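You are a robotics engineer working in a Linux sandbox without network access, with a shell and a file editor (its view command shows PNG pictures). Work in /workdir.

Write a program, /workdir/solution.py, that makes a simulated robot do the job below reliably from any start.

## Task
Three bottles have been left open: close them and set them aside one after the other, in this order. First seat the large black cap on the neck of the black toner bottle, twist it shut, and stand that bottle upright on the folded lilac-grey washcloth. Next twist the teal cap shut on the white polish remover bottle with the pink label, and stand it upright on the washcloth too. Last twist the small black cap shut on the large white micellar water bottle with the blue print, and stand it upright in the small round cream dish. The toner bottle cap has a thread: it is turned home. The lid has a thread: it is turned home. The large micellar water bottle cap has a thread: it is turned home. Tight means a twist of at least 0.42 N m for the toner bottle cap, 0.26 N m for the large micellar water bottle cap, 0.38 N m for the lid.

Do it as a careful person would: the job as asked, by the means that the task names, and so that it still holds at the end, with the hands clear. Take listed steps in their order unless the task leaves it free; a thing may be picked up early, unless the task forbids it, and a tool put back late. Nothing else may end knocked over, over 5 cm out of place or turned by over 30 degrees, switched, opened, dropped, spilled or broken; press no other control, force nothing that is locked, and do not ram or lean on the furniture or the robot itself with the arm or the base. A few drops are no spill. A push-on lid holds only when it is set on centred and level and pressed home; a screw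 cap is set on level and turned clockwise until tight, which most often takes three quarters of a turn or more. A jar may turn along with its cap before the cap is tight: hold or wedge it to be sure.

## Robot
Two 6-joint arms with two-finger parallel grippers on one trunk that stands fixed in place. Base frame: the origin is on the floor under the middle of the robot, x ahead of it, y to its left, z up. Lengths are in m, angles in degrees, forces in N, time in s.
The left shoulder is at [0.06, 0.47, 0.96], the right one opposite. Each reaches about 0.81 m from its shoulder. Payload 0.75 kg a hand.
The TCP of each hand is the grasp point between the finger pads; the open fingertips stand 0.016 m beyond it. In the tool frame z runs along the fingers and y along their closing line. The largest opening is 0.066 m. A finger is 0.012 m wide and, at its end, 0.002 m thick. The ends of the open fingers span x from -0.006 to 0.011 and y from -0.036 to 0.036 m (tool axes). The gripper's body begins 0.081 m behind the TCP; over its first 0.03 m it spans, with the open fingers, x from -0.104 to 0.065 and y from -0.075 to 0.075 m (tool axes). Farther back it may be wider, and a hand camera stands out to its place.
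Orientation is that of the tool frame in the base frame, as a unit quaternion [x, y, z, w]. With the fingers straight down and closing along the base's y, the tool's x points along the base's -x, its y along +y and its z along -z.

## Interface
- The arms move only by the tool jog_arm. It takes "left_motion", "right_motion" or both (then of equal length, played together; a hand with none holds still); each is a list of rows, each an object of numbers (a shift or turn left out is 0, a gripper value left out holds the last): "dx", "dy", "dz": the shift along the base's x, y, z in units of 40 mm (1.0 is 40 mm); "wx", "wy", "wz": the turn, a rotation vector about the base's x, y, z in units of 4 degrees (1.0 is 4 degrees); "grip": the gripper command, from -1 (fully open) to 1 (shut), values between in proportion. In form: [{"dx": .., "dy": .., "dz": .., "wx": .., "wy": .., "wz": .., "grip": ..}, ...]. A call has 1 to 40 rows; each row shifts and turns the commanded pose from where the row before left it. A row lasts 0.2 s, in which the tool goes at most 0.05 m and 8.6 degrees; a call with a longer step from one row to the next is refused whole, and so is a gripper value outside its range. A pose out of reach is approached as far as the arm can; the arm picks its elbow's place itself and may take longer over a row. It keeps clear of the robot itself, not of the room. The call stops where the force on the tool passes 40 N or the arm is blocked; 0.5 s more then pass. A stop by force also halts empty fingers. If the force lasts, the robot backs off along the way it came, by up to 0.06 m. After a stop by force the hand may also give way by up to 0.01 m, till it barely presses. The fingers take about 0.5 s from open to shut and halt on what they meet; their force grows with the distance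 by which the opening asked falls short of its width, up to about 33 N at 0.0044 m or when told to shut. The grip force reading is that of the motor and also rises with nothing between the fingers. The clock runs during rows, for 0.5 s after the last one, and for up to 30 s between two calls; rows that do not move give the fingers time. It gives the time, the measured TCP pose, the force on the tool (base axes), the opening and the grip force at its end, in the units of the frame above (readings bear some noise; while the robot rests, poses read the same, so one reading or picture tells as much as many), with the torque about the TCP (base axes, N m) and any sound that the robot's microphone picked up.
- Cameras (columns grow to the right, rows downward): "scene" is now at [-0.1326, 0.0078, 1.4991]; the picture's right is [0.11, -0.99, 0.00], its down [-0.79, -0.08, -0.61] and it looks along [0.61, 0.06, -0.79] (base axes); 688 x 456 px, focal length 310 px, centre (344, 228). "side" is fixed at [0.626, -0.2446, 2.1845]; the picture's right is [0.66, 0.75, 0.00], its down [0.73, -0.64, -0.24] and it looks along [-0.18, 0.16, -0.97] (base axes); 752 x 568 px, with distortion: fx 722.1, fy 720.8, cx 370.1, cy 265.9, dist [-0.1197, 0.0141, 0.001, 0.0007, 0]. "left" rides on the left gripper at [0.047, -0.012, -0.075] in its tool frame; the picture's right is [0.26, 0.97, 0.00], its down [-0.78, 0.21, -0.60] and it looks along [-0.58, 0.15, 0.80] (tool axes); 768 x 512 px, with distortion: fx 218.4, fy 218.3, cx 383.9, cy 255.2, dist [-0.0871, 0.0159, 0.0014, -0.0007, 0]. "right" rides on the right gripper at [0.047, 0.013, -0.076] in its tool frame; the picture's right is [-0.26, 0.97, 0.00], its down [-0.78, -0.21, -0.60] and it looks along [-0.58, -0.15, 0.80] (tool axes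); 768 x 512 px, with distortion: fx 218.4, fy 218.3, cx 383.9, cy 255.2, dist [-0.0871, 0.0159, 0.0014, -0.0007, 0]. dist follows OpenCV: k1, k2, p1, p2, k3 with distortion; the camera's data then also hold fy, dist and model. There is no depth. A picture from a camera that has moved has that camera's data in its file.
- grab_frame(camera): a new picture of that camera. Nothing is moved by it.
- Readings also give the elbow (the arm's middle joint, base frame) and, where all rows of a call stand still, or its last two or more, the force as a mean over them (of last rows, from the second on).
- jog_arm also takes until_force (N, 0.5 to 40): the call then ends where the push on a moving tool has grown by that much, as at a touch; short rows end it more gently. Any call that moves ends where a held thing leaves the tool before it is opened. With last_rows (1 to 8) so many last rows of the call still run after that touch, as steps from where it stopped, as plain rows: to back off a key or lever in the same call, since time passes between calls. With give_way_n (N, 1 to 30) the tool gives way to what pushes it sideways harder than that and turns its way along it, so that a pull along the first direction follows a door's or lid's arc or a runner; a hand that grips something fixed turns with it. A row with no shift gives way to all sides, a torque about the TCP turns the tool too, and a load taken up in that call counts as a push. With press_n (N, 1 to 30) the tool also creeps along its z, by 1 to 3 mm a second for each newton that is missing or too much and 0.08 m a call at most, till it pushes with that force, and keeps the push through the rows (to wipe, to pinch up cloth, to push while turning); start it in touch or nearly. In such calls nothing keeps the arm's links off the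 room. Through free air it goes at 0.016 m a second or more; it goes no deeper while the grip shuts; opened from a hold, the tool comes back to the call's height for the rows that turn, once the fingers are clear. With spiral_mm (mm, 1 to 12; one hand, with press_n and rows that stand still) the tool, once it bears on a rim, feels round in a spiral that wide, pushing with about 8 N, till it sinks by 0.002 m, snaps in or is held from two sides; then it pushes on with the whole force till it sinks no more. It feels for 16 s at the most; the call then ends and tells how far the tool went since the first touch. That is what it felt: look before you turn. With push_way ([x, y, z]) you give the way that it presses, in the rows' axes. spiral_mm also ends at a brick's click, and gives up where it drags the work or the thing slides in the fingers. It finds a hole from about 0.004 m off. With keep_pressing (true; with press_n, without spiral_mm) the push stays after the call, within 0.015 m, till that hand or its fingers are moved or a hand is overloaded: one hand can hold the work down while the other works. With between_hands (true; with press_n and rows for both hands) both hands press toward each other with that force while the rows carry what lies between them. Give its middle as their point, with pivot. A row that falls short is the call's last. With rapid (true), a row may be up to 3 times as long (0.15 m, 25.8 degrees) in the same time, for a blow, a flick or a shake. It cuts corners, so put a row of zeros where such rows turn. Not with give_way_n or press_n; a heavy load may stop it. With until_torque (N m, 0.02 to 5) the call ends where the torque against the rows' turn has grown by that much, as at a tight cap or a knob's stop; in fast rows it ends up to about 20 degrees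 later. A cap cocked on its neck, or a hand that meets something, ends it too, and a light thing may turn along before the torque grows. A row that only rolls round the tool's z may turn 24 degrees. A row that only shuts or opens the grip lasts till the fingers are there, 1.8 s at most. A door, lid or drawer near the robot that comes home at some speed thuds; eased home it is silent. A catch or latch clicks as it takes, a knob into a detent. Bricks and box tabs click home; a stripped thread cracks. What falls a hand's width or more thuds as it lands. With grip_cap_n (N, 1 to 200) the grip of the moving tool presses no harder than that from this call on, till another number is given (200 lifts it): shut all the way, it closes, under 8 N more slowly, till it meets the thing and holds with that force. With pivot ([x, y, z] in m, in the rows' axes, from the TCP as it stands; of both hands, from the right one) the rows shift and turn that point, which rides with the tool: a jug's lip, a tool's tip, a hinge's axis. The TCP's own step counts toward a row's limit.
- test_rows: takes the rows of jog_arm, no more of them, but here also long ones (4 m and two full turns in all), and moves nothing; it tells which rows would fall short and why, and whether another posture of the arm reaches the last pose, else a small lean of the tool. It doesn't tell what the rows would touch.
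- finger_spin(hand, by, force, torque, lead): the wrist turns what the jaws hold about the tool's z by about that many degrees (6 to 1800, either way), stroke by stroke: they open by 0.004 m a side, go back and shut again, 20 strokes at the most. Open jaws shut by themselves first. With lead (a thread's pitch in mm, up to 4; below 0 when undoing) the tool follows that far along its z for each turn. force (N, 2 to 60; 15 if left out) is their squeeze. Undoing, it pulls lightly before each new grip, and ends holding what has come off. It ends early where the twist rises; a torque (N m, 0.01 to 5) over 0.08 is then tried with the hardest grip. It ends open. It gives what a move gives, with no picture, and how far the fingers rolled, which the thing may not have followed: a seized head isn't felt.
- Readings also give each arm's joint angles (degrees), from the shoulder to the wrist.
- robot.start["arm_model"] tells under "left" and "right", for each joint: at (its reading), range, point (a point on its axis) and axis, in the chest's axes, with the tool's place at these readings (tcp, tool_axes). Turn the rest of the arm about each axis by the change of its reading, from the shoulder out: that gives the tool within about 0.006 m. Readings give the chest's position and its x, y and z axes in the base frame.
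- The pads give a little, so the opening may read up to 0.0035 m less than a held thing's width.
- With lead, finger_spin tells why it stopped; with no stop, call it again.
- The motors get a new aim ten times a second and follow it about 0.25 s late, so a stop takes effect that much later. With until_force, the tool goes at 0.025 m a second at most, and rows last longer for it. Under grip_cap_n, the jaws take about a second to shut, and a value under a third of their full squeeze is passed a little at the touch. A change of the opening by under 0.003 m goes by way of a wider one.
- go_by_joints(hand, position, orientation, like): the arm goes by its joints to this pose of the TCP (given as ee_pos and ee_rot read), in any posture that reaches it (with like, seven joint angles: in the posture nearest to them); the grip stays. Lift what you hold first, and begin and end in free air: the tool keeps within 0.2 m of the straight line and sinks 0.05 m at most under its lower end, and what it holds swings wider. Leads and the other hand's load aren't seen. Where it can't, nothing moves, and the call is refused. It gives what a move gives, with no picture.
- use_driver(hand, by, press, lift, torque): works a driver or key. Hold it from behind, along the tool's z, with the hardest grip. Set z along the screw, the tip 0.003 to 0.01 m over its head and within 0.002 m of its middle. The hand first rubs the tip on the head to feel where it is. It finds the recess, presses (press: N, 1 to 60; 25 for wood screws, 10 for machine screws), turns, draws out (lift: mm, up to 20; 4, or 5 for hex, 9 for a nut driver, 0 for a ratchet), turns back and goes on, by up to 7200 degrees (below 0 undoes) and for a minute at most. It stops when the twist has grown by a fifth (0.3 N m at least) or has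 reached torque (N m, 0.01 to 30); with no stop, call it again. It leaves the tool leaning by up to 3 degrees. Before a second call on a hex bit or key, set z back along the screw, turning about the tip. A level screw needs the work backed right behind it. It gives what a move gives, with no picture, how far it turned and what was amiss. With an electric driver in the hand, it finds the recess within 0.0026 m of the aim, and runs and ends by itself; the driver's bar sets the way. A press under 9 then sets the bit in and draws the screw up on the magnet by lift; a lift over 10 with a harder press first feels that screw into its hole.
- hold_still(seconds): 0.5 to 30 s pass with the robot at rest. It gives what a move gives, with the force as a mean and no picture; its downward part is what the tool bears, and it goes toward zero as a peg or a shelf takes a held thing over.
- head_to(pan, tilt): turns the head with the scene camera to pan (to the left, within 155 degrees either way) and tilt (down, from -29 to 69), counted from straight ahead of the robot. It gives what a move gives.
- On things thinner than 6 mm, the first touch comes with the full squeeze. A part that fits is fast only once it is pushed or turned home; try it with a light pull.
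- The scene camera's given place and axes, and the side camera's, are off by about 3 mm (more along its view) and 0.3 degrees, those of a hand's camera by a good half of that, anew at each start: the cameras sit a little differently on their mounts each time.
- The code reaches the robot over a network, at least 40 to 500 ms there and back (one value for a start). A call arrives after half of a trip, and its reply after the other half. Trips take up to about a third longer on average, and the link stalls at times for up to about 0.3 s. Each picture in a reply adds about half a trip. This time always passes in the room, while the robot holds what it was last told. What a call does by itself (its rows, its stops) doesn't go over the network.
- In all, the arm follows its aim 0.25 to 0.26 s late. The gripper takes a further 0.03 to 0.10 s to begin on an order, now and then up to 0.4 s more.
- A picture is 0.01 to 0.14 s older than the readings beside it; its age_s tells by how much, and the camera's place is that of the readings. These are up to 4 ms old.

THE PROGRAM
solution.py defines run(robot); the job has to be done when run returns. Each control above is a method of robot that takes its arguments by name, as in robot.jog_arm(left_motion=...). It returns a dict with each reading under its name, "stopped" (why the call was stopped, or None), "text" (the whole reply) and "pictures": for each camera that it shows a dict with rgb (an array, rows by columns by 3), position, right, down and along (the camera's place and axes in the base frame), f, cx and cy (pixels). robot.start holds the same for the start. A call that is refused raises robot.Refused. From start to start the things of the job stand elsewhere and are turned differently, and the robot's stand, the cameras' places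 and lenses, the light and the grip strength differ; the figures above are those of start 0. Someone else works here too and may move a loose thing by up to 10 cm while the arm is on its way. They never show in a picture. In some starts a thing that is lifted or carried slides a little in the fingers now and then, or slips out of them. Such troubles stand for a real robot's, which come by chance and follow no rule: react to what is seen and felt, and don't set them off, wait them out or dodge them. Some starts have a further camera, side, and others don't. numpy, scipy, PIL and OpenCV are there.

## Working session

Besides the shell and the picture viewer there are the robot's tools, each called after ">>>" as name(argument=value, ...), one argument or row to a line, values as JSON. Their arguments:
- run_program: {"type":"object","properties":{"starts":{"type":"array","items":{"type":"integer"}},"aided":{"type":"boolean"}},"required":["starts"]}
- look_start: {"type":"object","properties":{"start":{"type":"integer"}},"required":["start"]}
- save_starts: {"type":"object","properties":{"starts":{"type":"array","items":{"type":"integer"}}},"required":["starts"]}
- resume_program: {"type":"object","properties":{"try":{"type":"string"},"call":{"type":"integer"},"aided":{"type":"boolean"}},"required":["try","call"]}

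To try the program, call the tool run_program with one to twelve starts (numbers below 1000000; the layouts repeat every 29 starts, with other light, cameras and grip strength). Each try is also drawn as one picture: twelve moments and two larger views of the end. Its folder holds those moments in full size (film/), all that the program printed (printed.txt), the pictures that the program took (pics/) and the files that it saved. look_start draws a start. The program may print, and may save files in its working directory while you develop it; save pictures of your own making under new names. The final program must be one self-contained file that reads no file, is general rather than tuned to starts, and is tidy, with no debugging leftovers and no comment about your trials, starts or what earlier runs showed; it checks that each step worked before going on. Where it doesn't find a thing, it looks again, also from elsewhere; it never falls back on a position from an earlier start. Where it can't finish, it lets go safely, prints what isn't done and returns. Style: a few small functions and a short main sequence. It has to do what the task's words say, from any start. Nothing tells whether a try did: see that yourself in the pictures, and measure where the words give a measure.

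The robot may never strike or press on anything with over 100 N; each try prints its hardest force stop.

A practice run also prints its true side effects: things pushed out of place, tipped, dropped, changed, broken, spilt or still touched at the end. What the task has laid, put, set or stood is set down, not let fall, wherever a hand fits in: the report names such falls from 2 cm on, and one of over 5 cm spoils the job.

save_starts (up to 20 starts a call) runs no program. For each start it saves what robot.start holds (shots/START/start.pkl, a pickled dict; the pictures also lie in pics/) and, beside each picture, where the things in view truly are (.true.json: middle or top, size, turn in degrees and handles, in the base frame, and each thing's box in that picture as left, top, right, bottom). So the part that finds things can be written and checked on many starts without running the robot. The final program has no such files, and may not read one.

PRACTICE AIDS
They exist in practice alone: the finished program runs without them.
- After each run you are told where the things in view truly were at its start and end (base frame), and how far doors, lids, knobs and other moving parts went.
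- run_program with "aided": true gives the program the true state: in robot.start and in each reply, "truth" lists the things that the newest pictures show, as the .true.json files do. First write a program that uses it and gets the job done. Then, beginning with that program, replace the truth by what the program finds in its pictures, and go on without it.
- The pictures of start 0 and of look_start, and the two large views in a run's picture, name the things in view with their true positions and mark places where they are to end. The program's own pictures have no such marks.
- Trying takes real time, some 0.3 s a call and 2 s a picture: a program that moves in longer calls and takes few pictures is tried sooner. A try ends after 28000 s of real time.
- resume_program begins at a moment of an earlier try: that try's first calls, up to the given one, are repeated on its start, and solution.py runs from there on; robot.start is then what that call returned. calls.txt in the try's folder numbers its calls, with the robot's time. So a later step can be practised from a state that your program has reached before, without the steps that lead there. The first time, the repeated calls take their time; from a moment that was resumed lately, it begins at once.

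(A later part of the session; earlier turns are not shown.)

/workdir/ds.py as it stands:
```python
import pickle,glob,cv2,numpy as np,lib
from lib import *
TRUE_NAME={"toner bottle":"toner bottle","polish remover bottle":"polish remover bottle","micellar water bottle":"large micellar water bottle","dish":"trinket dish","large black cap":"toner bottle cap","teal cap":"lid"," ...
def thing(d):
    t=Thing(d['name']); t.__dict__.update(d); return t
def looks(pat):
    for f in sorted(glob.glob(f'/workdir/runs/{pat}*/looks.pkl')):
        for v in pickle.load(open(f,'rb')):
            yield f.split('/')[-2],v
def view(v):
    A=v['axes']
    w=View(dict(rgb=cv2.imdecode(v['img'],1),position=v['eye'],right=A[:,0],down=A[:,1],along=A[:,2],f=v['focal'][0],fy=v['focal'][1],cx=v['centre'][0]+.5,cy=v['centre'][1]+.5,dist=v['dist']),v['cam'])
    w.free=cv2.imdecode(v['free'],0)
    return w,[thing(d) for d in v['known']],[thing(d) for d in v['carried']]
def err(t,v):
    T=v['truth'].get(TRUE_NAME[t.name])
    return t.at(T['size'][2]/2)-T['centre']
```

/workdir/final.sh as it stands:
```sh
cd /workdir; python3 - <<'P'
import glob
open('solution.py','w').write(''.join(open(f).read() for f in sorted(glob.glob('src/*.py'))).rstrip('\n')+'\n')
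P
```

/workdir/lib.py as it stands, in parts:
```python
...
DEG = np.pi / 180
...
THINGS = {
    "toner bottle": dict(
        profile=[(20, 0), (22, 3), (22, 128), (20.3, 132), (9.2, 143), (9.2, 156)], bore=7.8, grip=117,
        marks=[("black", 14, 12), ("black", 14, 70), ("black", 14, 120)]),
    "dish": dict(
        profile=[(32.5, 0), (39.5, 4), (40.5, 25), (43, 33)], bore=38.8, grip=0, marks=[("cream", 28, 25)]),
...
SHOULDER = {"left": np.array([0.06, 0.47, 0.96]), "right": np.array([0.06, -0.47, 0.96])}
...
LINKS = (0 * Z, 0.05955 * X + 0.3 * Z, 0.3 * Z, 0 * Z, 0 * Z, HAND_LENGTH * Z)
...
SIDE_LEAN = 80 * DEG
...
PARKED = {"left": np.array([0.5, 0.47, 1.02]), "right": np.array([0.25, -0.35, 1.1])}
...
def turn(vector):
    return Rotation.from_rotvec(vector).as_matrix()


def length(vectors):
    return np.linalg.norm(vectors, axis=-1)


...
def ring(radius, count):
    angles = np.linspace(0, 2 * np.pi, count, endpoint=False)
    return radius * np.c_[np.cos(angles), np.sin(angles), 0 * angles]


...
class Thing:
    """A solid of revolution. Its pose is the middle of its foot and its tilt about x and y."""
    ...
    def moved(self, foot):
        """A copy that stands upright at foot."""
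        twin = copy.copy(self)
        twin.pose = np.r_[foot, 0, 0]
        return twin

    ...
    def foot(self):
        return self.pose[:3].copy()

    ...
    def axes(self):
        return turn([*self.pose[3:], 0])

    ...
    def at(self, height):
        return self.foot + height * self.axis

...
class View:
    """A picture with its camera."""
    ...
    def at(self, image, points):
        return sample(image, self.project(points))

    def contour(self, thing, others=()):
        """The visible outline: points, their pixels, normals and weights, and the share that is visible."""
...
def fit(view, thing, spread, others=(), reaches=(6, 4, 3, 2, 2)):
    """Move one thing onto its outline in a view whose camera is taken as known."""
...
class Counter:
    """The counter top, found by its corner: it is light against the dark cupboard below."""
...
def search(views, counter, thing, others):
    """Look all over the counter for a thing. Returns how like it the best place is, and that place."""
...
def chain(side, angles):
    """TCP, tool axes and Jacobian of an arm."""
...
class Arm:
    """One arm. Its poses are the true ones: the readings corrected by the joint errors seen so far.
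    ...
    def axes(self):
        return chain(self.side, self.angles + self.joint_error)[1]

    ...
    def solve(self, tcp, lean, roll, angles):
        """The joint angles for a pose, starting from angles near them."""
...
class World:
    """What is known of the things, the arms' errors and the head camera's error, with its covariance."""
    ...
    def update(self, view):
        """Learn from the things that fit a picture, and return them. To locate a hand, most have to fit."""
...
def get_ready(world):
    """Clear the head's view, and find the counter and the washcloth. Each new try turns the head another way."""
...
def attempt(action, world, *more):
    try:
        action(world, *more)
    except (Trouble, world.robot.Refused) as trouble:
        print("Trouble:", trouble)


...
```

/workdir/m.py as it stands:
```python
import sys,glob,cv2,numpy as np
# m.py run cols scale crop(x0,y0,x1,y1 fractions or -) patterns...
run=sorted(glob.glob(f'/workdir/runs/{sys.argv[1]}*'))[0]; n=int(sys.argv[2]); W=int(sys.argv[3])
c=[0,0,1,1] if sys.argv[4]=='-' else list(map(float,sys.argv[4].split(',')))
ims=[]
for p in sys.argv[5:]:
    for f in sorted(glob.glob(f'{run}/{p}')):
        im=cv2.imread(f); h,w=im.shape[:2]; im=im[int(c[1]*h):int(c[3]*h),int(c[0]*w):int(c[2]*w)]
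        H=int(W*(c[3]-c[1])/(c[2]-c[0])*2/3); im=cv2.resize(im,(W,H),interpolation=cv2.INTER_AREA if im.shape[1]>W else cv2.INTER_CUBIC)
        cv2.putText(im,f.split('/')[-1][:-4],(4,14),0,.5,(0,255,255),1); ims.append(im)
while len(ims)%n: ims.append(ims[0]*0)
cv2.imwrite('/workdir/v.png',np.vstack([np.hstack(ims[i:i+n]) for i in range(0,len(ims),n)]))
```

>>> run_program(
  starts=[2004,2005,2006,2008],
  aided=true,
)

```text
start 2004: the program ran to its end; ended at 657 s after 328 calls; force stops 0; side effects: none; picture: runs/035_start2004/film.png
truly, at the start (base frame, m): toner bottle middle [0.351, -0.132, 0.898], turned -162.0 degrees; washcloth middle [0.589, 0.177, 0.825], its own corners [[0.654, 0.322, 0.823], [0.438, 0.142, 0.823], [0.441, 0.136, 0.829], [0.656, 0.316, 0.829]], 53% lying open; polish remover bottle middle [0.485, -0.14, 0.886], turned -108.0 degrees; large micellar water bottle middle [0.527, -0.291, 0.887], turned -171.0 degrees; trinket dish middle [0.435, 0.022, 0.837], turned -84.0 degrees; lid middle [0.346, -0.035, 0.829], turned -135.0 degrees; toner bottle cap middle [0.304, -0.078, 0.84], turned -135.0 degrees; large micellar water bottle cap middle [0.396, -0.071, 0.829], turned -135.0 degrees; door knob middle [0.57, -0.591, 0.977], turned to -0.0 degrees (shut 0.0, open 50.0)
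truly, at the end (base frame, m): toner bottle middle [0.625, 0.203, 0.906], turned -132.0 degrees; washcloth middle [0.589, 0.177, 0.825], its own corners [[0.654, 0.322, 0.823], [0.439, 0.142, 0.823], [0.441, 0.136, 0.829], [0.656, 0.316, 0.829]], 52% lying open; polish remover bottle middle [0.561, 0.15, 0.895], turned -72.0 degrees; large micellar water bottle middle [0.439, 0.022, 0.892], turned -138.0 degrees; trinket dish middle [0.435, 0.022, 0.837], turned -84.0 degrees; toner bottle cap middle [0.625, 0.203, 0.99], turned 104.0 degrees; lid middle [0.56, 0.15, 0.956], turned 13.0 degrees; door knob middle [0.57, -0.591, 0.977], turned to -0.0 degrees (shut 0.0, open 50.0); large micellar water bottle cap middle [0.439, 0.022, 0.954], turned 113.0 degrees
truly, parts that move: door knob turns from 0 (shut) to 50 (open) degrees: -0 at the start, -0 to -0 on the way, -0 at the end; cold tap turns from 0 (shut) to 120 (open) degrees: 0 at the start, 0 to 0 on the way, 0 at the end; hot tap turns from 0 (shut) to 120 (open) degrees: 0 at the start, 0 to 0 on the way, 0 at the end; floss box lid turns from 0 (shut) to 110 (open) degrees: -0 at the start, -0 to -0 on the way, -0 at the end

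start 2005: the program ran to its end; ended at 787 s after 365 calls; force stops 0; side effects: none; picture: runs/035_start2005/film.png
truly, at the start (base frame, m): toner bottle middle [0.317, -0.163, 0.898], turned 54.0 degrees; washcloth middle [0.554, 0.141, 0.825], its own corners [[0.618, 0.286, 0.823], [0.403, 0.107, 0.823], [0.405, 0.1, 0.829], [0.62, 0.28, 0.829]], 53% lying open; polish remover bottle middle [0.461, -0.198, 0.886], turned 0.0 degrees; large micellar water bottle middle [0.501, -0.285, 0.887], turned -134.0 degrees; trinket dish middle [0.388, -0.001, 0.837], turned 81.0 degrees; lid middle [0.311, -0.071, 0.829], turned -135.0 degrees; toner bottle cap middle [0.269, -0.113, 0.84], turned -135.0 degrees; large micellar water bottle cap middle [0.361, -0.106, 0.829], turned -135.0 degrees; door knob middle [0.534, -0.626, 0.977], turned to -0.0 degrees (shut 0.0, open 50.0)
truly, at the end (base frame, m): toner bottle middle [0.584, 0.182, 0.906], turned 80.0 degrees; washcloth middle [0.554, 0.141, 0.825], its own corners [[0.618, 0.286, 0.823], [0.404, 0.107, 0.823], [0.406, 0.101, 0.829], [0.62, 0.28, 0.829]], 52% lying open; polish remover bottle middle [0.518, 0.129, 0.895], turned -2.0 degrees; large micellar water bottle middle [0.394, -0.002, 0.892], turned -84.0 degrees; trinket dish middle [0.388, -0.001, 0.837], turned 81.0 degrees; toner bottle cap middle [0.585, 0.181, 0.99], turned 101.0 degrees; lid middle [0.518, 0.129, 0.956], turned 172.0 degrees; large micellar water bottle cap middle [0.394, -0.002, 0.954], turned -137.0 degrees; door knob middle [0.534, -0.626, 0.977], turned to -0.0 degrees (shut 0.0, open 50.0); fitness watch middle [0.657, 0.835, 0.829], turned -75.0 degrees
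truly, parts that move: door knob turns from 0 (shut) to 50 (open) degrees: -0 at the start, -0 to -0 on the way, -0 at the end; cold tap turns from 0 (shut) to 120 (open) degrees: 0 at the start, 0 to 0 on the way, 0 at the end; hot tap turns from 0 (shut) to 120 (open) degrees: 0 at the start, 0 to 0 on the way, 0 at the end
Trouble: the right hand has no firm hold of the polish remover bottle

start 2006: the program ran to its end; ended at 496 s after 289 calls; force stops 0; side effects: none; picture: runs/035_start2006/film.png
truly, at the start (base frame, m): toner bottle middle [0.389, -0.182, 0.898], turned 45.0 degrees; washcloth middle [0.625, 0.141, 0.825], its own corners [[0.689, 0.286, 0.823], [0.474, 0.107, 0.823], [0.476, 0.1, 0.829], [0.691, 0.28, 0.829]], 53% lying open; polish remover bottle middle [0.505, -0.137, 0.886], turned 150.0 degrees; large micellar water bottle middle [0.491, -0.286, 0.887], turned 157.0 degrees; trinket dish middle [0.469, -0.018, 0.837], turned -7.0 degrees; toner bottle cap middle [0.339, -0.113, 0.84], turned -135.0 degrees; lid middle [0.382, -0.071, 0.829], turned -135.0 degrees; large micellar water bottle cap middle [0.431, -0.106, 0.829], turned -135.0 degrees
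truly, at the end (base frame, m): toner bottle middle [0.671, 0.177, 0.906], turned 82.0 degrees; washcloth middle [0.625, 0.141, 0.825], its own corners [[0.689, 0.286, 0.823], [0.474, 0.107, 0.823], [0.476, 0.101, 0.829], [0.691, 0.28, 0.829]], 53% lying open; polish remover bottle middle [0.612, 0.122, 0.895], turned -180.0 degrees; large micellar water bottle middle [0.471, -0.017, 0.892], turned -163.0 degrees; trinket dish middle [0.469, -0.018, 0.837], turned -7.0 degrees; toner bottle cap middle [0.671, 0.178, 0.99], turned 109.0 degrees; lid middle [0.612, 0.122, 0.956], turned -152.0 degrees; large micellar water bottle cap middle [0.471, -0.017, 0.954], turned -157.0 degrees
truly, parts that move: door knob turns from 0 (shut) to 50 (open) degrees: -0 at the start, -0 to -0 on the way, -0 at the end; cold tap turns from 0 (shut) to 120 (open) degrees: 0 at the start, 0 to 0 on the way, 0 at the end; hot tap turns from 0 (shut) to 120 (open) degrees: 0 at the start, 0 to 0 on the way, 0 at the end; floss box lid turns from 0 (shut) to 110 (open) degrees: -0 at the start, -0 to -0 on the way, -0 at the end; latch bolt slides from 0 (shut) to 13 (open) mm: -0 at the start, -0 to -0 on the way, -0 at the end

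start 2008: the program ran to its end; ended at 556 s after 320 calls; force stops 0; side effects: none; picture: runs/035_start2008/film.png
truly, at the start (base frame, m): toner bottle middle [0.317, -0.17, 0.898], turned -88.0 degrees; washcloth middle [0.554, 0.141, 0.825], its own corners [[0.618, 0.287, 0.823], [0.403, 0.107, 0.823], [0.405, 0.101, 0.829], [0.62, 0.28, 0.829]], 53% lying open; polish remover bottle middle [0.448, -0.25, 0.886], turned 40.0 degrees; large micellar water bottle middle [0.473, -0.334, 0.887], turned -110.0 degrees; trinket dish middle [0.415, -0.047, 0.837], turned -61.0 degrees; lid middle [0.311, -0.071, 0.829], turned -135.0 degrees; toner bottle cap middle [0.269, -0.113, 0.84], turned -135.0 degrees; large micellar water bottle cap middle [0.361, -0.106, 0.829], turned -135.0 degrees
truly, at the end (base frame, m): toner bottle middle [0.595, 0.175, 0.906], turned -49.0 degrees; washcloth middle [0.555, 0.141, 0.825], its own corners [[0.618, 0.286, 0.823], [0.405, 0.105, 0.823], [0.408, 0.099, 0.829], [0.62, 0.28, 0.829]], 52% lying open; polish remover bottle middle [0.53, 0.112, 0.895], turned 54.0 degrees; large micellar water bottle middle [0.419, -0.05, 0.892], turned -75.0 degrees; trinket dish middle [0.415, -0.047, 0.837], turned -61.0 degrees; toner bottle cap middle [0.594, 0.175, 0.99], turned 112.0 degrees; lid middle [0.53, 0.112, 0.956], turned 23.0 degrees; large micellar water bottle cap middle [0.419, -0.05, 0.954], turned 108.0 degrees; door knob middle [0.534, -0.626, 0.977], turned to -0.0 degrees (shut 0.0, open 50.0); fitness watch middle [0.657, 0.835, 0.829], turned -75.0 degrees
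truly, parts that move: door knob turns from 0 (shut) to 50 (open) degrees: -0 at the start, -0 to -0 on the way, -0 at the end; cold tap turns from 0 (shut) to 120 (open) degrees: 0 at the start, 0 to 0 on the way, 0 at the end; hot tap turns from 0 (shut) to 120 (open) degrees: 0 at the start, 0 to 0 on the way, 0 at the end; floss box lid turns from 0 (shut) to 110 (open) degrees: -0 at the start, -0 to -0 on the way, -0 at the end; latch bolt slides from 0 (shut) to 13 (open) mm: -0 at the start, -0 to -0 on the way, -0 at the end
```

```bash
cd /workdir && python3 r.py 035; grep 'SEARCH\|LOOK' runs/035_start2004/log.txt | head -16 | sed -E 's/ +/ /g' | cut -c1-170; for s in 2004 2005 2006 2008; do grep SEARCH runs/035_start$s/log.txt | awk '{print $2}' | sort | uniq -c | tr '\n' ' '; echo; done; grep '<< set_down' runs/035_start2005/log.txt | sed -E 's/ +/ /g' | cut -c1-150
```

```text
035_start2004 [+] 102>118 n6 T0.65 g33 | [+] 106>113 n4 T0.61 g33 | [S+] 106>115 n4 T0.54 g33 
035_start2005 [+] 102>118 n6 T0.70 g33 | [S+] 104>111 n4 T0.64 g33 | [S+] 103>107 n3 T0.53 g33 
     !! work_on #137 the right hand has no firm hold of the polish remover bottle
035_start2006 [+] 100>112 n5 T0.73 g32 | [S+] 103>123 n7 T0.63 g31 | [+] 108>113 n3 T0.52 g33 
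035_start2008 [+] 101>113 n5 T0.74 g34 | [+] 105>112 n4 T0.64 g33 | [S+] 102>111 n4 T0.58 g33 
 SEARCH toner bottle 1 0.529 [ 0.3421 -0.1333 0.82 ] err[-8.9 -1.3 -0. ] yaw -162 tilt 0 z[0.82, 0.976]
 SEARCH dish 1 0.553 [0.4269 0.0195 0.82 ] err[-8.1 -2.5 -0.5] yaw -84 tilt 0 z[0.82, 0.853]
 SEARCH teal cap 1 0.407 [ 0.3399 -0.0378 0.82 ] err[-6.1 -2.8 0. ] yaw -135 tilt 0 z[0.82, 0.838]
 SEARCH large black cap 1 0.45 [ 0.2954 -0.0781 0.82 ] err[-8.6 -0.1 0. ] yaw -135 tilt 0 z[0.82, 0.86]
 SEARCH small black cap 1 0.445 [ 0.3887 -0.0739 0.82 ] err[-7.3 -2.9 0. ] yaw -135 tilt 0 z[0.82, 0.838]
 SEARCH micellar water bottle 1 0.169 [ 0.5245 -0.2945 0.82 ] err[-2.5 -3.5 0. ] yaw -171 tilt 0 z[0.82, 0.954]
 SEARCH polish remover bottle 1 0.221 [ 0.4778 -0.1418 0.82 ] err[-7.2 -1.8 0.5] yaw -108 tilt 0 z[0.82, 0.953]
#8 LOOK scene shift [-0.1 0. 0.6] [ 0. 0. -0.] ton=0.82 dis=0.64 tea=0.75 lar=0.96 sma=0.87
#10 LOOK right shift [-8.3 3.1 3.9] [ 1.6 1.5 -1.3] ton=0.67 dis=0.84 tea=0.88 lar=0.89 sma=0.96 [ 0.1 -0.8 0.5 2.2 -0.2 1.9] [-2. 1. 1.]
#12 LOOK right shift [ 2.9 -0.3 -2.2] [ 0.1 -0.3 0.4] ton=0.62 dis=0.71 tea=0.76 lar=0.85 sma=0.87 [-0.1 -0.7 0.8 2. -0.8 1.3] [-2. 1.5 0.5]
#14 LOOK right shift [ 1.1 -1.1 0.4] [0. 0. 0.2] ton=0.89 dis=0.84 tea=0.85 sma=0.93 [-0.3 -0.5 0.5 2.1 -0.7 0.9] [-2. 1.5 0.5]
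 SEARCH micellar water bottle 4 0.098 [ 0.5287 -0.2903 0.82 ] err[1.7 0.7 0. ] yaw -171 tilt 0 z[0.82, 0.954]
 SEARCH polish remover bottle 4 0.112 [ 0.4842 -0.1396 0.82 ] err[-0.8 0.4 0.5] yaw -108 tilt 0 z[0.82, 0.953]
#16 LOOK right shift [ 0.1 1.1 -0. ] [0.2 0. 0.1] ton=0.65 dis=0.80 tea=0.90 lar=0.92 sma=0.92 mic=0.70 pol=0.66 [-0.3 -0.4 0.3 2.2 -0.7 0.9] [-2. 1. 1.]
#18 LOOK right shift [ 0.4 0.2 -0.3] [ 0. 0. -0.] ton=0.75 dis=0.86 tea=0.93 lar=0.93 sma=0.96 mic=0.75 pol=0.75 [-0.3 -0.3 0.2 2.3 -0.7 0.9] [-2. 1. 0.5]
#19 LOOK right shift [-0.1 -0.2 0.2] [-0. 0. -0.] ton=0.72 dis=0.88 tea=0.95 lar=0.92 sma=0.96 mic=0.75 pol=0.73 [-0.3 -0.3 0.2 2.3 -0.6 0.9] [-2.5 1. 1. ]
      1 dish       1 large       2 micellar       2 polish       1 small       1 teal       1 toner 
      1 dish       1 large       2 micellar       3 polish       2 small       1 teal       1 toner 
      1 dish       1 large       2 micellar       2 polish       1 small       1 teal       3 toner 
      1 dish       1 large      14 micellar       2 polish       1 small       1 teal       1 toner 
<< set_down #36 | ton [ 0.3406 -0.1732 0.82 ] err[-0.4 3.8 -0. ] yaw 49 tilt 0 z[0.82, 0.976]
<< set_down #111 | ton [0.591 0.1843 0.829 ] err[7. 2.3 1. ] yaw 80 tilt 1 z[0.827, 0.984]
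<< set_down #173 | pol [ 0.3459 -0.179 0.82 ] err[ 2.9 -0. 0.5] yaw -27 tilt 0 z[0.82, 0.953]
<< set_down #244 | pol [0.5292 0.1312 0.829 ] err[11.2 2.2 0.5] yaw -2 tilt 1 z[0.828, 0.961]
<< set_down #284 | mic [ 0.2805 -0.1022 0.82 ] err[3.5 1.8 0. ] yaw -98 tilt 0 z[0.82, 0.954]
<< set_down #354 | mic [ 0.3943 -0.0005 0.8251] err[0.3 1.5 0.1] yaw -84 tilt 0 z[0.825, 0.959]
```

```bash
cd /workdir && python3 m.py 034_start2004 3 500 0.1,0,0.9,0.8 'pics/010_*.png' 'pics/01[368]_*.png' 'pics/02[136]_*.png' 'pics/03[58]_*.png'
```

```text
(no output)
```

View /workdir/v.png

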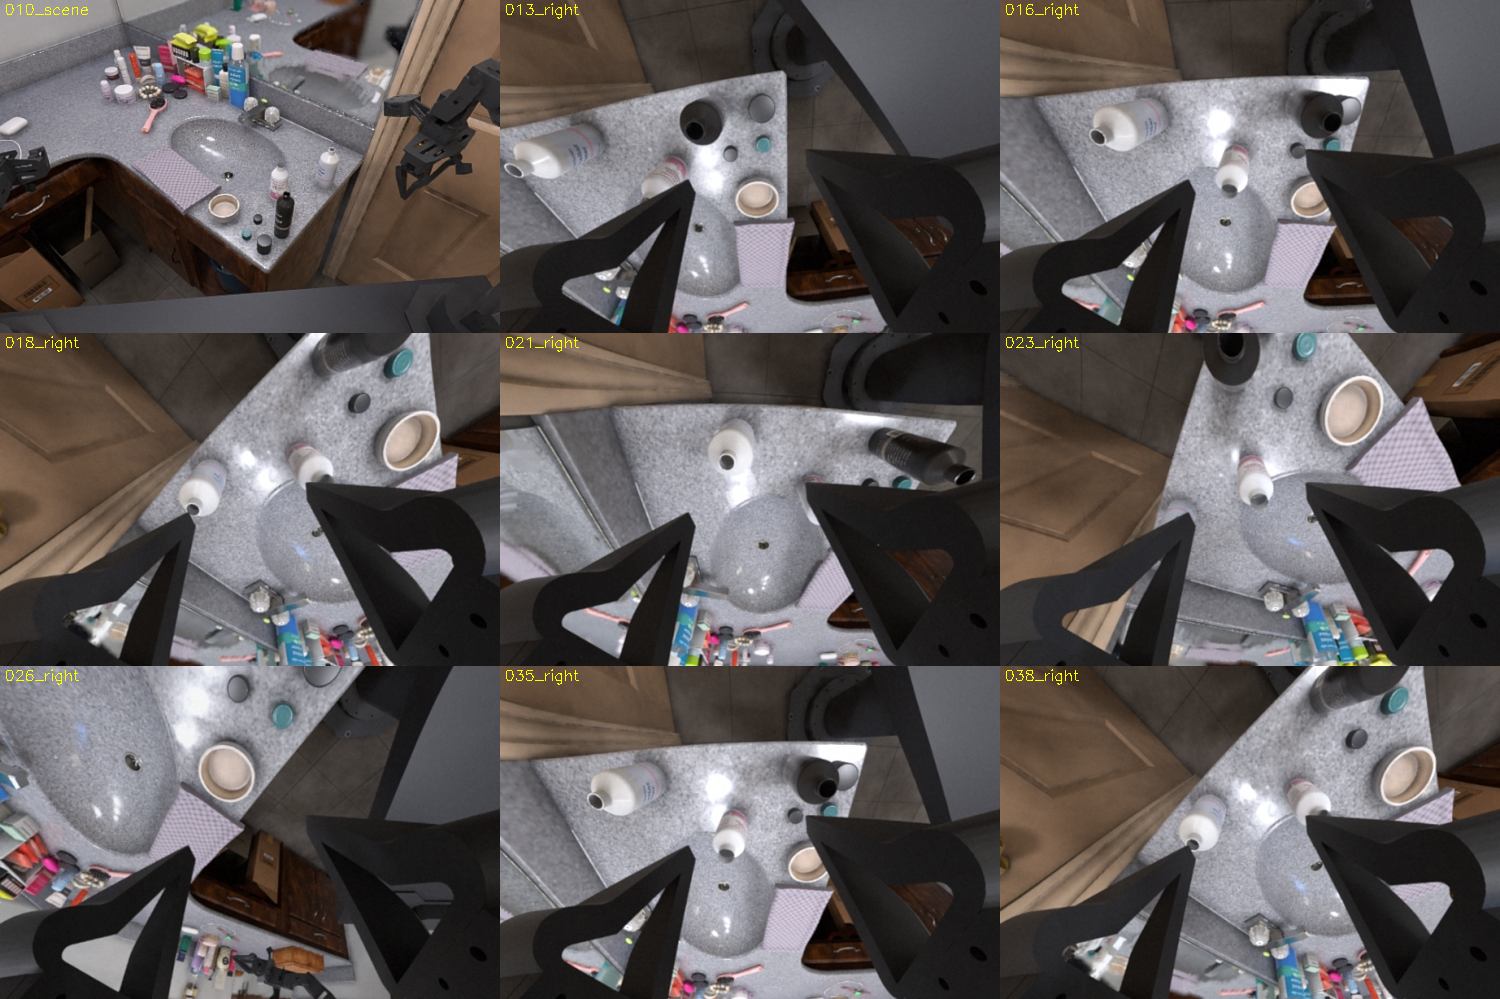

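```bash
cd /workdir && cat > e20.py <<'E'
import glob,pickle,sys,numpy as np,lib
from lib import *
from ds import TRUE_NAME
np.set_printoptions(precision=2,suppress=True)
def load(f):
    vs,c=pickle.load(open(f,'rb')); out=[]
    for d in vs:
        v=View.__new__(View); v.__dict__.update(d); v.image=v.image.astype(np.float32)
        sm=cv2.GaussianBlur(v.image,(0,0),1.0); gx,gy=cv2.Sobel(sm,cv2.CV_32F,1,0)/8,cv2.Sobel(sm,cv2.CV_32F,0,1)/8
        xx,yy,xy=(gx*gx).sum(2),(gy*gy).sum(2),(gx*gy).sum(2); v.directions=np.dstack([xx-yy,2*xy])/(xx+yy+100)[...,None]; out.append(v)
    k=Counter.__new__(Counter); k.__dict__.update(c); return out,k
def cases(*runs):
    for d in sorted(sum((glob.glob(f'runs/{r}*') for r in runs),[])):
        fs=sorted(glob.glob(d+'/views_0[01]*.pkl'))
        if not fs: continue
        views,c=load(fs[0]); n=int(fs[0][-7:-4]); L=[l for l in pickle.load(open(d+'/looks.pkl','rb')) if l['n']==n][0]
        known=[]
        for x in L['known']: t=Thing.__new__(Thing); t.__dict__.update(x); known.append(t)
        yield d,views,c,known,L['truth']
if __name__=='__main__':
  res=[]
  for d,views,c,known,T in cases(*sys.argv[1:]):
    for name in THINGS:
        if name in [t.name for t in known]: continue
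        thing=Thing(name); lk,foot=search(views,c,thing,known); twin=thing.moved(foot)
        sizes=np.sqrt([v.contour(twin,known)[3].sum() for v in views])+1e-9
        m=[fit(views[i],twin,[0.006,0.006,0.001,DEG,DEG],known) for i in np.argsort(sizes)]
        tr=np.array(T[TRUE_NAME[name]]['centre'][:2])
        res.append((round(np.average(m,weights=np.sort(sizes)),2),d[5:],name[:3],round(lk,3),np.array(m),(foot[:2]-tr)*1e3,(twin.at(thing.height/2)[:2]-tr)*1e3))
        known.append(thing.moved([*twin.at(thing.height/2)[:2],.82]))
  res.sort(key=lambda r:r[0]); print(len(res),np.percentile([r[0] for r in res],[5,25,50]))
  for r in res[:8]: print(*r)
  res.sort(key=lambda r:r[3])
  for r in res[:5]: print(*r)
E
export OMP_NUM_THREADS=1 OPENBLAS_NUM_THREADS=1; python3 e20.py 029 030 & python3 e20.py 032 033 035; wait
```

```text
40 [0.62 0.67 0.72]
0.58 032_start127 mic 0.099 [0.63 0.36 0.72 0.62] [-0.98  2.04] [5.02 5.5 ]
0.62 032_start133 mic 0.134 [0.66 0.65 0.59 0.59] [-3.08 -1.46] [-1.14 -3.04]
0.62 035_start2005 mic 0.134 [0.6  0.61 0.61 0.64] [-0.43  4.67] [-0.63  5.22]
0.64 032_start125 mic 0.168 [0.42 0.68 0.67 0.7 ] [ 0.89 -0.62] [ 0.11 -0.54]
0.64 033_start42 mic 0.148 [0.43 0.67 0.7  0.68] [3.25 0.31] [4.23 0.98]
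0.65 032_start134 mic 0.135 [0.51 0.68 0.65 0.71] [ 2.19 -2.84] [ 1.43 -5.01]
0.66 032_start132 mic 0.116 [0.53 0.68 0.68 0.69] [-2.52  4.59] [-1.93  3.53]
0.66 033_start45 mic 0.145 [0.65 0.63 0.66 0.67] [-0.18 -1.7 ] [-0.03 -0.75]
0.69 033_start54 mic 0.083 [0.4  0.68 0.72 0.83] [ 4.16 -1.98] [ 5.09 -1.14]
0.71 033_start42 pol 0.086 [0.61 0.75 0.73 0.7 ] [ 3.07 -0.2 ] [3.66 0.24]
0.72 035_start2004 mic 0.098 [0.64 0.71 0.72 0.78] [1.74 0.75] [-0.99 -3.66]
0.58 032_start127 mic 0.099 [0.63 0.36 0.72 0.62] [-0.98  2.04] [5.02 5.5 ]
0.8 032_start125 pol 0.106 [0.69 0.82 0.86 0.79] [ 2.59 -0.61] [ 1.73 -0.32]
48 [0.6  0.66 0.72]
0.59 029_start103 mic 0.105 [0.45 0.58 0.63 0.65] [-2.28  0.73] [-2.99  0.54]
0.59 030_start121 mic 0.122 [0.66 0.27 0.72 0.72] [ 0.77 -1.29] [ 2.97 -0.2 ]
0.6 030_start120 mic 0.137 [0.41 0.66 0.62 0.63] [ 1.47 -0.89] [0.87 0.28]
0.61 030_start113 mic 0.091 [0.51 0.63 0.6  0.65] [ 6.18 -3.02] [ 5.03 -4.19]
0.63 029_start104 mic 0.108 [0.56 0.65 0.65 0.61] [-2.83 -1.22] [-3.97 -3.3 ]
0.63 029_start105 mic 0.135 [0.56 0.61 0.63 0.7 ] [ 4.38 -0.89] [ 3.97 -1.8 ]
0.63 029_start107 mic 0.138 [0.64 0.64 0.66 0.6 ] [-4.9   0.69] [-4.2   1.21]
0.63 030_start104 mic 0.104 [0.56 0.66 0.62 0.67] [-2.83 -1.22] [-2.25 -2.18]
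0.61 030_start113 mic 0.091 [0.51 0.63 0.6  0.65] [ 6.18 -3.02] [ 5.03 -4.19]
0.73 030_start116 pol 0.091 [0.55 0.74 0.71 0.84] [-3.84 -0.29] [-1.67  0.62]
0.8 029_start111 pol 0.093 [0.69 0.84 0.82 0.8 ] [ 1.59 -0.64] [ 2.89 -1.35]
0.73 030_start117 pol 0.102 [0.56 0.71 0.81 0.79] [ 1.47 -7.64] [ 0.1  -6.28]
0.63 030_start104 mic 0.104 [0.56 0.66 0.62 0.67] [-2.83 -1.22] [-2.25 -2.18]
```

>>> save_starts(
  starts=[2004],
)

```text
shots/2004: start.pkl, pics/000_scene.true.json, pics/000_right.true.json, pics/000_left.true.json, pics/000_side.true.json
```

```bash
cd /workdir && cat > e21.py <<'E'
import glob,pickle,json,sys,numpy as np,lib
from lib import *
np.set_printoptions(precision=3,suppress=True)
class R: pass
r=R(); r.start=pickle.load(open('shots/2004/start.pkl','rb')); D='runs/034_start2004/pics/'
files=[f for f in sorted(glob.glob(D+'*.png')) if '000_' not in f]
w=World(r); v0=View(r.start['pictures']['right'],'right'); p,A,_=chain('right',w.right.angles); mp,mA=(v0.eye-p)@A,A.T@v0.axes
def park():
    w.right.angles=w.right.solve(PARKED['right'],0,0,w.right.angles); w.left.angles=w.left.solve(PARKED['left'],SIDE_LEAN,0,np.array([0,.3,2,0,-.4,0]))
    for a in w.arms.values(): a.elbow=SHOULDER[a.side]+turn(Z*a.angles[0])@turn(Y*a.angles[1])@LINKS[1]
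def grab(camera):
    f=files.pop(0); assert camera in f,(camera,f); pic=json.load(open(f[:-4]+'.json')); pic['rgb']=cv2.imread(f)[...,::-1].copy()
    if camera=='right':
        v=View(pic,camera); A=v.axes@mA.T; p=v.eye-A@mp; q=w.right.angles
        for _ in range(40):
            pp,AA,J=chain('right',q); s=np.linalg.solve(J,np.r_[p-pp,Rotation.from_matrix(A@AA.T).as_rotvec()]); q+=s*min(1,.3/abs(s).max())
    else: park()
    return {'pictures':{camera:pic}}
r.grab_frame=grab; r.head_to=lambda **k:0; Arm.move=lambda *a,**k:0; w.left.lean=SIDE_LEAN
_s=lib.search
def s(views,c,t,o): x=_s(views,c,t,o); print('\nSEARCH',t.name,len(views),round(x[0],3),x[1],end=' '); return x
lib.search=s
_f=lib.fit
def f(*a): x=_f(*a); print(round(x,2),end=' '); return x
lib.fit=f
_u=World.update
def u(w,v): x=_u(w,v); print('\nLOOK',v.camera,[t.name[:3] for t in x],[t.name[:3] for t in w.known],w.right.joint_error/DEG,end=''); return x
World.update=u
get_ready(w); print(w.counter.corner, Rotation.from_matrix(w.counter.axes).as_rotvec(degrees=True))
for _ in range(2): attempt(survey,w)
E
python3 e21.py
```

```text
SEARCH toner bottle 1 0.526 [ 0.342 -0.133  0.82 ] 0.81 
SEARCH dish 1 0.551 [0.427 0.019 0.82 ] 0.65 
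SEARCH teal cap 1 0.398 [ 0.34  -0.038  0.82 ] 0.68 
SEARCH large black cap 1 0.463 [ 0.295 -0.078  0.82 ] 0.99 
SEARCH small black cap 1 0.456 [ 0.387 -0.072  0.82 ] 0.87 
SEARCH micellar water bottle 1 0.165 [ 0.522 -0.292  0.82 ] 0.68 
SEARCH polish remover bottle 1 0.219 [ 0.478 -0.142  0.82 ] 0.68 [ 0.236 -0.076  0.82 ] [  0.   0. -45.]

LOOK scene ['ton', 'dis', 'lar', 'tea', 'sma'] ['ton', 'dis', 'tea', 'lar', 'sma'] [0. 0. 0. 0. 0. 0.]
LOOK right ['ton', 'dis', 'lar', 'tea', 'sma'] ['ton', 'dis', 'tea', 'lar', 'sma'] [ 0.072 -0.737  0.542  2.316 -0.192  1.856]
LOOK right ['ton', 'dis', 'lar', 'tea', 'sma'] ['ton', 'dis', 'tea', 'lar', 'sma'] [-0.193 -0.651  0.711  2.207 -0.717  1.117]
LOOK right ['ton', 'dis', 'tea', 'sma'] ['ton', 'dis', 'tea', 'lar', 'sma'] [-0.329 -0.555  0.475  2.206 -0.665  0.909]
SEARCH micellar water bottle 4 0.101 [ 0.527 -0.288  0.82 ] 0.6 0.68 0.74 0.78 
SEARCH polish remover bottle 4 0.128 [ 0.484 -0.14   0.82 ] 0.55 0.7 0.39 0.82 Traceback (most recent call last):
  File "/workdir/lib.py", line 1276, in attempt
    action(world, *more)
    ~~~~~~^^^^^^^^^^^^^^
  File "/workdir/lib.py", line 1041, in survey
    views = [world.picture("scene")]
             ~~~~~~~~~~~~~^^^^^^^^^
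  File "/workdir/lib.py", line 729, in picture
    view = View(self.robot.grab_frame(camera=camera)["pictures"][camera], camera)
                ~~~~~~~~~~~~~~~~~~~~~^^^^^^^^^^^^^^^
  File "/workdir/e21.py", line 12, in grab
    f=files.pop(0); assert camera in f,(camera,f); pic=json.load(open(f[:-4]+'.json')); pic['rgb']=cv2.imread(f)[...,::-1].copy()
                           ^^^^^^^^^^^
AssertionError: ('scene', 'runs/034_start2004/pics/021_right.png')

During handling of the above exception, another exception occurred:

Traceback (most recent call last):
  File "/workdir/e21.py", line 30, in <module>
    for _ in range(2): attempt(survey,w)
                       ~~~~~~~^^^^^^^^^^
  File "/workdir/lib.py", line 1277, in attempt
    except (Trouble, world.robot.Refused) as trouble:
                     ^^^^^^^^^^^^^^^^^^^
AttributeError: 'R' object has no attribute 'Refused'
```

```bash
cd /workdir && sed -i 's/^for _ in range(2): attempt(survey,w)/w.random=np.random.default_rng(int(sys.argv[1])); survey(w)/' e21.py && export OMP_NUM_THREADS=1 OPENBLAS_NUM_THREADS=1; for k in 1 2 3 4 5 6 7 8 9 10 11 12; do python3 e21.py $k 2>&1 | grep 'LOOK right\|bottle [47]' | sed -E "s/\] \['.*'\]/]/; s/ +/ /g; s/[',]//g; s/LOOK right//; s/SEARCH//; s/ \w+ bottle//" | tr '\n' '|' | cut -c1-330; echo; done; sed -n 1,30p runs/034_start2004/calls.txt | tr '\n' ';'
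```

```text
 [ton dis lar tea sma] [ 0.071 -0.738 0.541 2.319 -0.191 1.856]| [ton dis lar tea sma] [-0.191 -0.652 0.71 2.206 -0.716 1.119]| [ton dis tea sma] [-0.327 -0.555 0.474 2.204 -0.664 0.91 ]| micellar 4 0.1 [ 0.527 -0.288 0.82 ] 0.6 0.68 0.74 0.78 | polish 4 0.128 [ 0.484 -0.14 0.82 ] 0.55 0.7 0.42 0.82 |

 [ton dis lar tea sma] [ 0.07 -0.737 0.538 2.318 -0.185 1.852]| [ton dis lar tea sma] [-0.191 -0.651 0.708 2.206 -0.713 1.119]| [ton dis tea sma] [-0.327 -0.555 0.472 2.204 -0.662 0.91 ]| micellar 4 0.101 [ 0.527 -0.288 0.82 ] 0.6 0.68 0.74 0.78 | polish 4 0.128 [ 0.484 -0.14 0.82 ] 0.55 0.7 0.42 0.82 |

 [ton dis lar tea sma] [ 0.063 -0.743 0.579 2.311 -0.244 1.816]| [ton dis lar tea sma] [-0.214 -0.65 0.716 2.233 -0.721 1.093]| [ton dis tea sma] [-0.342 -0.554 0.483 2.22 -0.672 0.893]| micellar 4 0.102 [ 0.527 -0.288 0.82 ] 0.6 0.68 0.72 0.78 | polish 4 0.128 [ 0.484 -0.14 0.82 ] 0.55 0.69 0.78 0.83 |

 [ton dis lar tea sma] [ 0.07 -0.738 0.543 2.319 -0.192 1.855]| [ton dis lar tea sma] [-0.189 -0.652 0.71 2.205 -0.715 1.122]| [ton dis tea sma] [-0.327 -0.555 0.473 2.204 -0.662 0.911]| micellar 4 0.101 [ 0.527 -0.288 0.82 ] 0.6 0.68 0.74 0.78 | polish 4 0.127 [ 0.484 -0.14 0.82 ] 0.55 0.7 0.4 0.82 |

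 [ton dis lar tea sma] [ 0.068 -0.739 0.546 2.321 -0.198 1.855]| [ton dis lar tea sma] [-0.192 -0.653 0.715 2.208 -0.72 1.119]| [ton dis tea sma] [-0.328 -0.557 0.478 2.206 -0.667 0.91 ]| micellar 4 0.101 [ 0.527 -0.288 0.82 ] 0.6 0.68 0.74 0.78 | polish 4 0.128 [ 0.484 -0.14 0.82 ] 0.55 0.7 0.41 0.82 |

 [ton dis lar tea sma] [ 0.072 -0.737 0.54 2.317 -0.189 1.856]| [ton dis lar tea sma] [-0.189 -0.652 0.71 2.205 -0.716 1.121]| [ton dis tea sma] [-0.327 -0.555 0.473 2.204 -0.663 0.911]| micellar 4 0.1 [ 0.527 -0.288 0.82 ] 0.6 0.68 0.74 0.78 | polish 4 0.127 [ 0.484 -0.14 0.82 ] 0.55 0.7 0.4 0.82 |

 [ton dis lar tea sma] [ 0.069 -0.738 0.543 2.319 -0.193 1.855]| [ton dis lar tea sma] [-0.191 -0.652 0.711 2.207 -0.717 1.119]| [ton dis tea sma] [-0.327 -0.555 0.475 2.206 -0.664 0.911]| micellar 4 0.101 [ 0.527 -0.288 0.82 ] 0.6 0.68 0.74 0.78 | polish 4 0.128 [ 0.484 -0.14 0.82 ] 0.55 0.7 0.41 0.82 |

 [ton dis lar tea sma] [ 0.07 -0.739 0.543 2.319 -0.193 1.855]| [ton dis lar tea sma] [-0.188 -0.652 0.71 2.204 -0.715 1.122]| [ton dis tea sma] [-0.326 -0.555 0.473 2.203 -0.663 0.911]| micellar 4 0.101 [ 0.527 -0.288 0.82 ] 0.6 0.68 0.74 0.78 | polish 4 0.127 [ 0.484 -0.14 0.82 ] 0.55 0.7 0.41 0.83 |

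 [ton dis lar tea sma] [ 0.07 -0.738 0.544 2.317 -0.194 1.851]| [ton dis lar tea sma] [-0.192 -0.651 0.71 2.208 -0.715 1.118]| [ton dis tea sma] [-0.328 -0.555 0.473 2.205 -0.663 0.909]| micellar 4 0.101 [ 0.527 -0.288 0.82 ] 0.6 0.68 0.74 0.78 | polish 4 0.128 [ 0.484 -0.14 0.82 ] 0.55 0.7 0.41 0.82 |

 [ton dis lar tea sma] [ 0.069 -0.737 0.536 2.324 -0.184 1.867]| [ton dis lar tea sma] [-0.188 -0.653 0.714 2.203 -0.72 1.126]| [ton dis tea sma] [-0.327 -0.556 0.475 2.204 -0.665 0.913]| micellar 4 0.1 [ 0.527 -0.288 0.82 ] 0.6 0.68 0.74 0.78 | polish 4 0.128 [ 0.484 -0.14 0.82 ] 0.55 0.69 0.43 0.82 |

 [ton dis lar tea sma] [ 0.069 -0.737 0.534 2.323 -0.181 1.863]| [ton dis lar tea sma] [-0.189 -0.653 0.712 2.204 -0.719 1.123]| [ton dis tea sma] [-0.327 -0.556 0.474 2.204 -0.664 0.912]| micellar 4 0.1 [ 0.527 -0.288 0.82 ] 0.6 0.68 0.74 0.78 | polish 4 0.128 [ 0.484 -0.14 0.82 ] 0.55 0.69 0.42 0.82 |

 [ton dis lar tea sma] [ 0.07 -0.738 0.536 2.324 -0.184 1.867]| [ton dis lar tea sma] [-0.185 -0.654 0.714 2.2 -0.719 1.129]| [ton dis tea sma] [-0.325 -0.557 0.476 2.203 -0.665 0.915]| micellar 4 0.1 [ 0.527 -0.288 0.82 ] 0.6 0.68 0.74 0.78 | polish 4 0.127 [ 0.484 -0.14 0.82 ] 0.55 0.7 0.38 0.83 |

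1 1.4 s head_to;2 3.3 s jog_arm;3 7.8 s jog_arm;4 11.5 s go_by_joints;5 11.9 s grab_frame;6 24.1 s jog_arm;7 25.1 s jog_arm;8 25.6 s grab_frame;9 31.9 s jog_arm;10 32.3 s grab_frame;11 37.0 s jog_arm;12 37.4 s grab_frame;13 40.0 s jog_arm;14 40.4 s grab_frame;15 49.8 s jog_arm;16 50.3 s grab_frame;17 54.2 s jog_arm;18 54.6 s grab_frame;19 58.6 s jog_arm;20 59.0 s grab_frame;21 65.9 s jog_arm;22 69.4 s jog_arm;23 69.8 s grab_frame;24 75.5 s jog_arm;25 75.9 s grab_frame;26 78.1 s jog_arm;27 78.5 s grab_frame;28 81.0 s jog_arm;29 81.4 s grab_frame;30 87.9 s jog_arm;
```

```bash
cd /workdir && cat > e22.py <<'E'
from e20 import *
rng=np.random.default_rng(0); A=[];B=[]
for d,views,c,known,T in cases(*sys.argv[1:]):
    for name in THINGS:
        if name in [t.name for t in known]: continue
        thing=Thing(name); lk,foot0=search(views,c,thing,known); tr=np.array(T[TRUE_NAME[name]]['centre'][:2])
        for sh in np.r_[[0*Z],ring(.003,6)]:
            foot=foot0+sh; twin=thing.moved(foot); sp=[0.006,0.006,0.001,DEG,DEG]
            sizes=np.sqrt([v.contour(twin,known)[3].sum() for v in views])+1e-9
            m=[fit(views[i],twin,sp,known) for i in np.argsort(sizes)]
            A.append((np.average(m,weights=np.sort(sizes)),length(twin.at(thing.height/2)[:2]-tr)*1e3))
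            tw=[thing.moved(foot) for v in views]; m=np.array([fit(v,t,sp,known) for v,t in zip(views,tw)])
            B.append((np.average(m,weights=sizes),length(tw[np.argmax(m*sizes)].at(thing.height/2)[:2]-tr)*1e3))
            if min(A[-1][0],B[-1][0])<.5: print(d,name[:3],sh*1e3,np.array(A[-1]),np.array(B[-1]))
        known.append(thing.moved(foot0))
for M in (A,B): M=np.array(M); print(np.percentile(M[:,0],[0,1,5,50]),np.percentile(M[:,1],[50,90,100]))
E
export OMP_NUM_THREADS=1 OPENBLAS_NUM_THREADS=1; python3 e22.py 029 030 > a.txt & python3 e22.py 032 033 035 | tail -22; wait; tail -22 a.txt
```

```text
runs/032_start127 mic [-3.  0.  0.] [0.6  1.17] [0.47 0.6 ]
runs/032_start127 mic [-1.5 -2.6  0. ] [0.59 7.44] [0.43 0.81]
runs/032_start128 mic [-1.5  2.6  0. ] [0.42 3.05] [0.63 3.  ]
runs/032_start128 mic [-3.  0.  0.] [0.42 3.08] [0.63 3.03]
runs/033_start54 mic [-1.5 -2.6  0. ] [0.69 5.24] [0.45 3.98]
runs/035_start2004 mic [-3.  0.  0.] [0.41 3.88] [0.72 3.76]
[0.41 0.51 0.6  0.72] [ 3.34  6.44 12.45]
[0.43 0.53 0.61 0.71] [3.66 6.12 9.01]
[0.58 0.59 0.6  0.72] [3.54 6.35 7.38]
[0.57 0.59 0.6  0.71] [3.58 6.35 7.45]
```

```bash
cd /workdir && sh final.sh && md5sum solution.py final_034.py
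```

```text
02a58314373671c502685bf4a37e65dd  solution.py
02a58314373671c502685bf4a37e65dd  final_034.py
```

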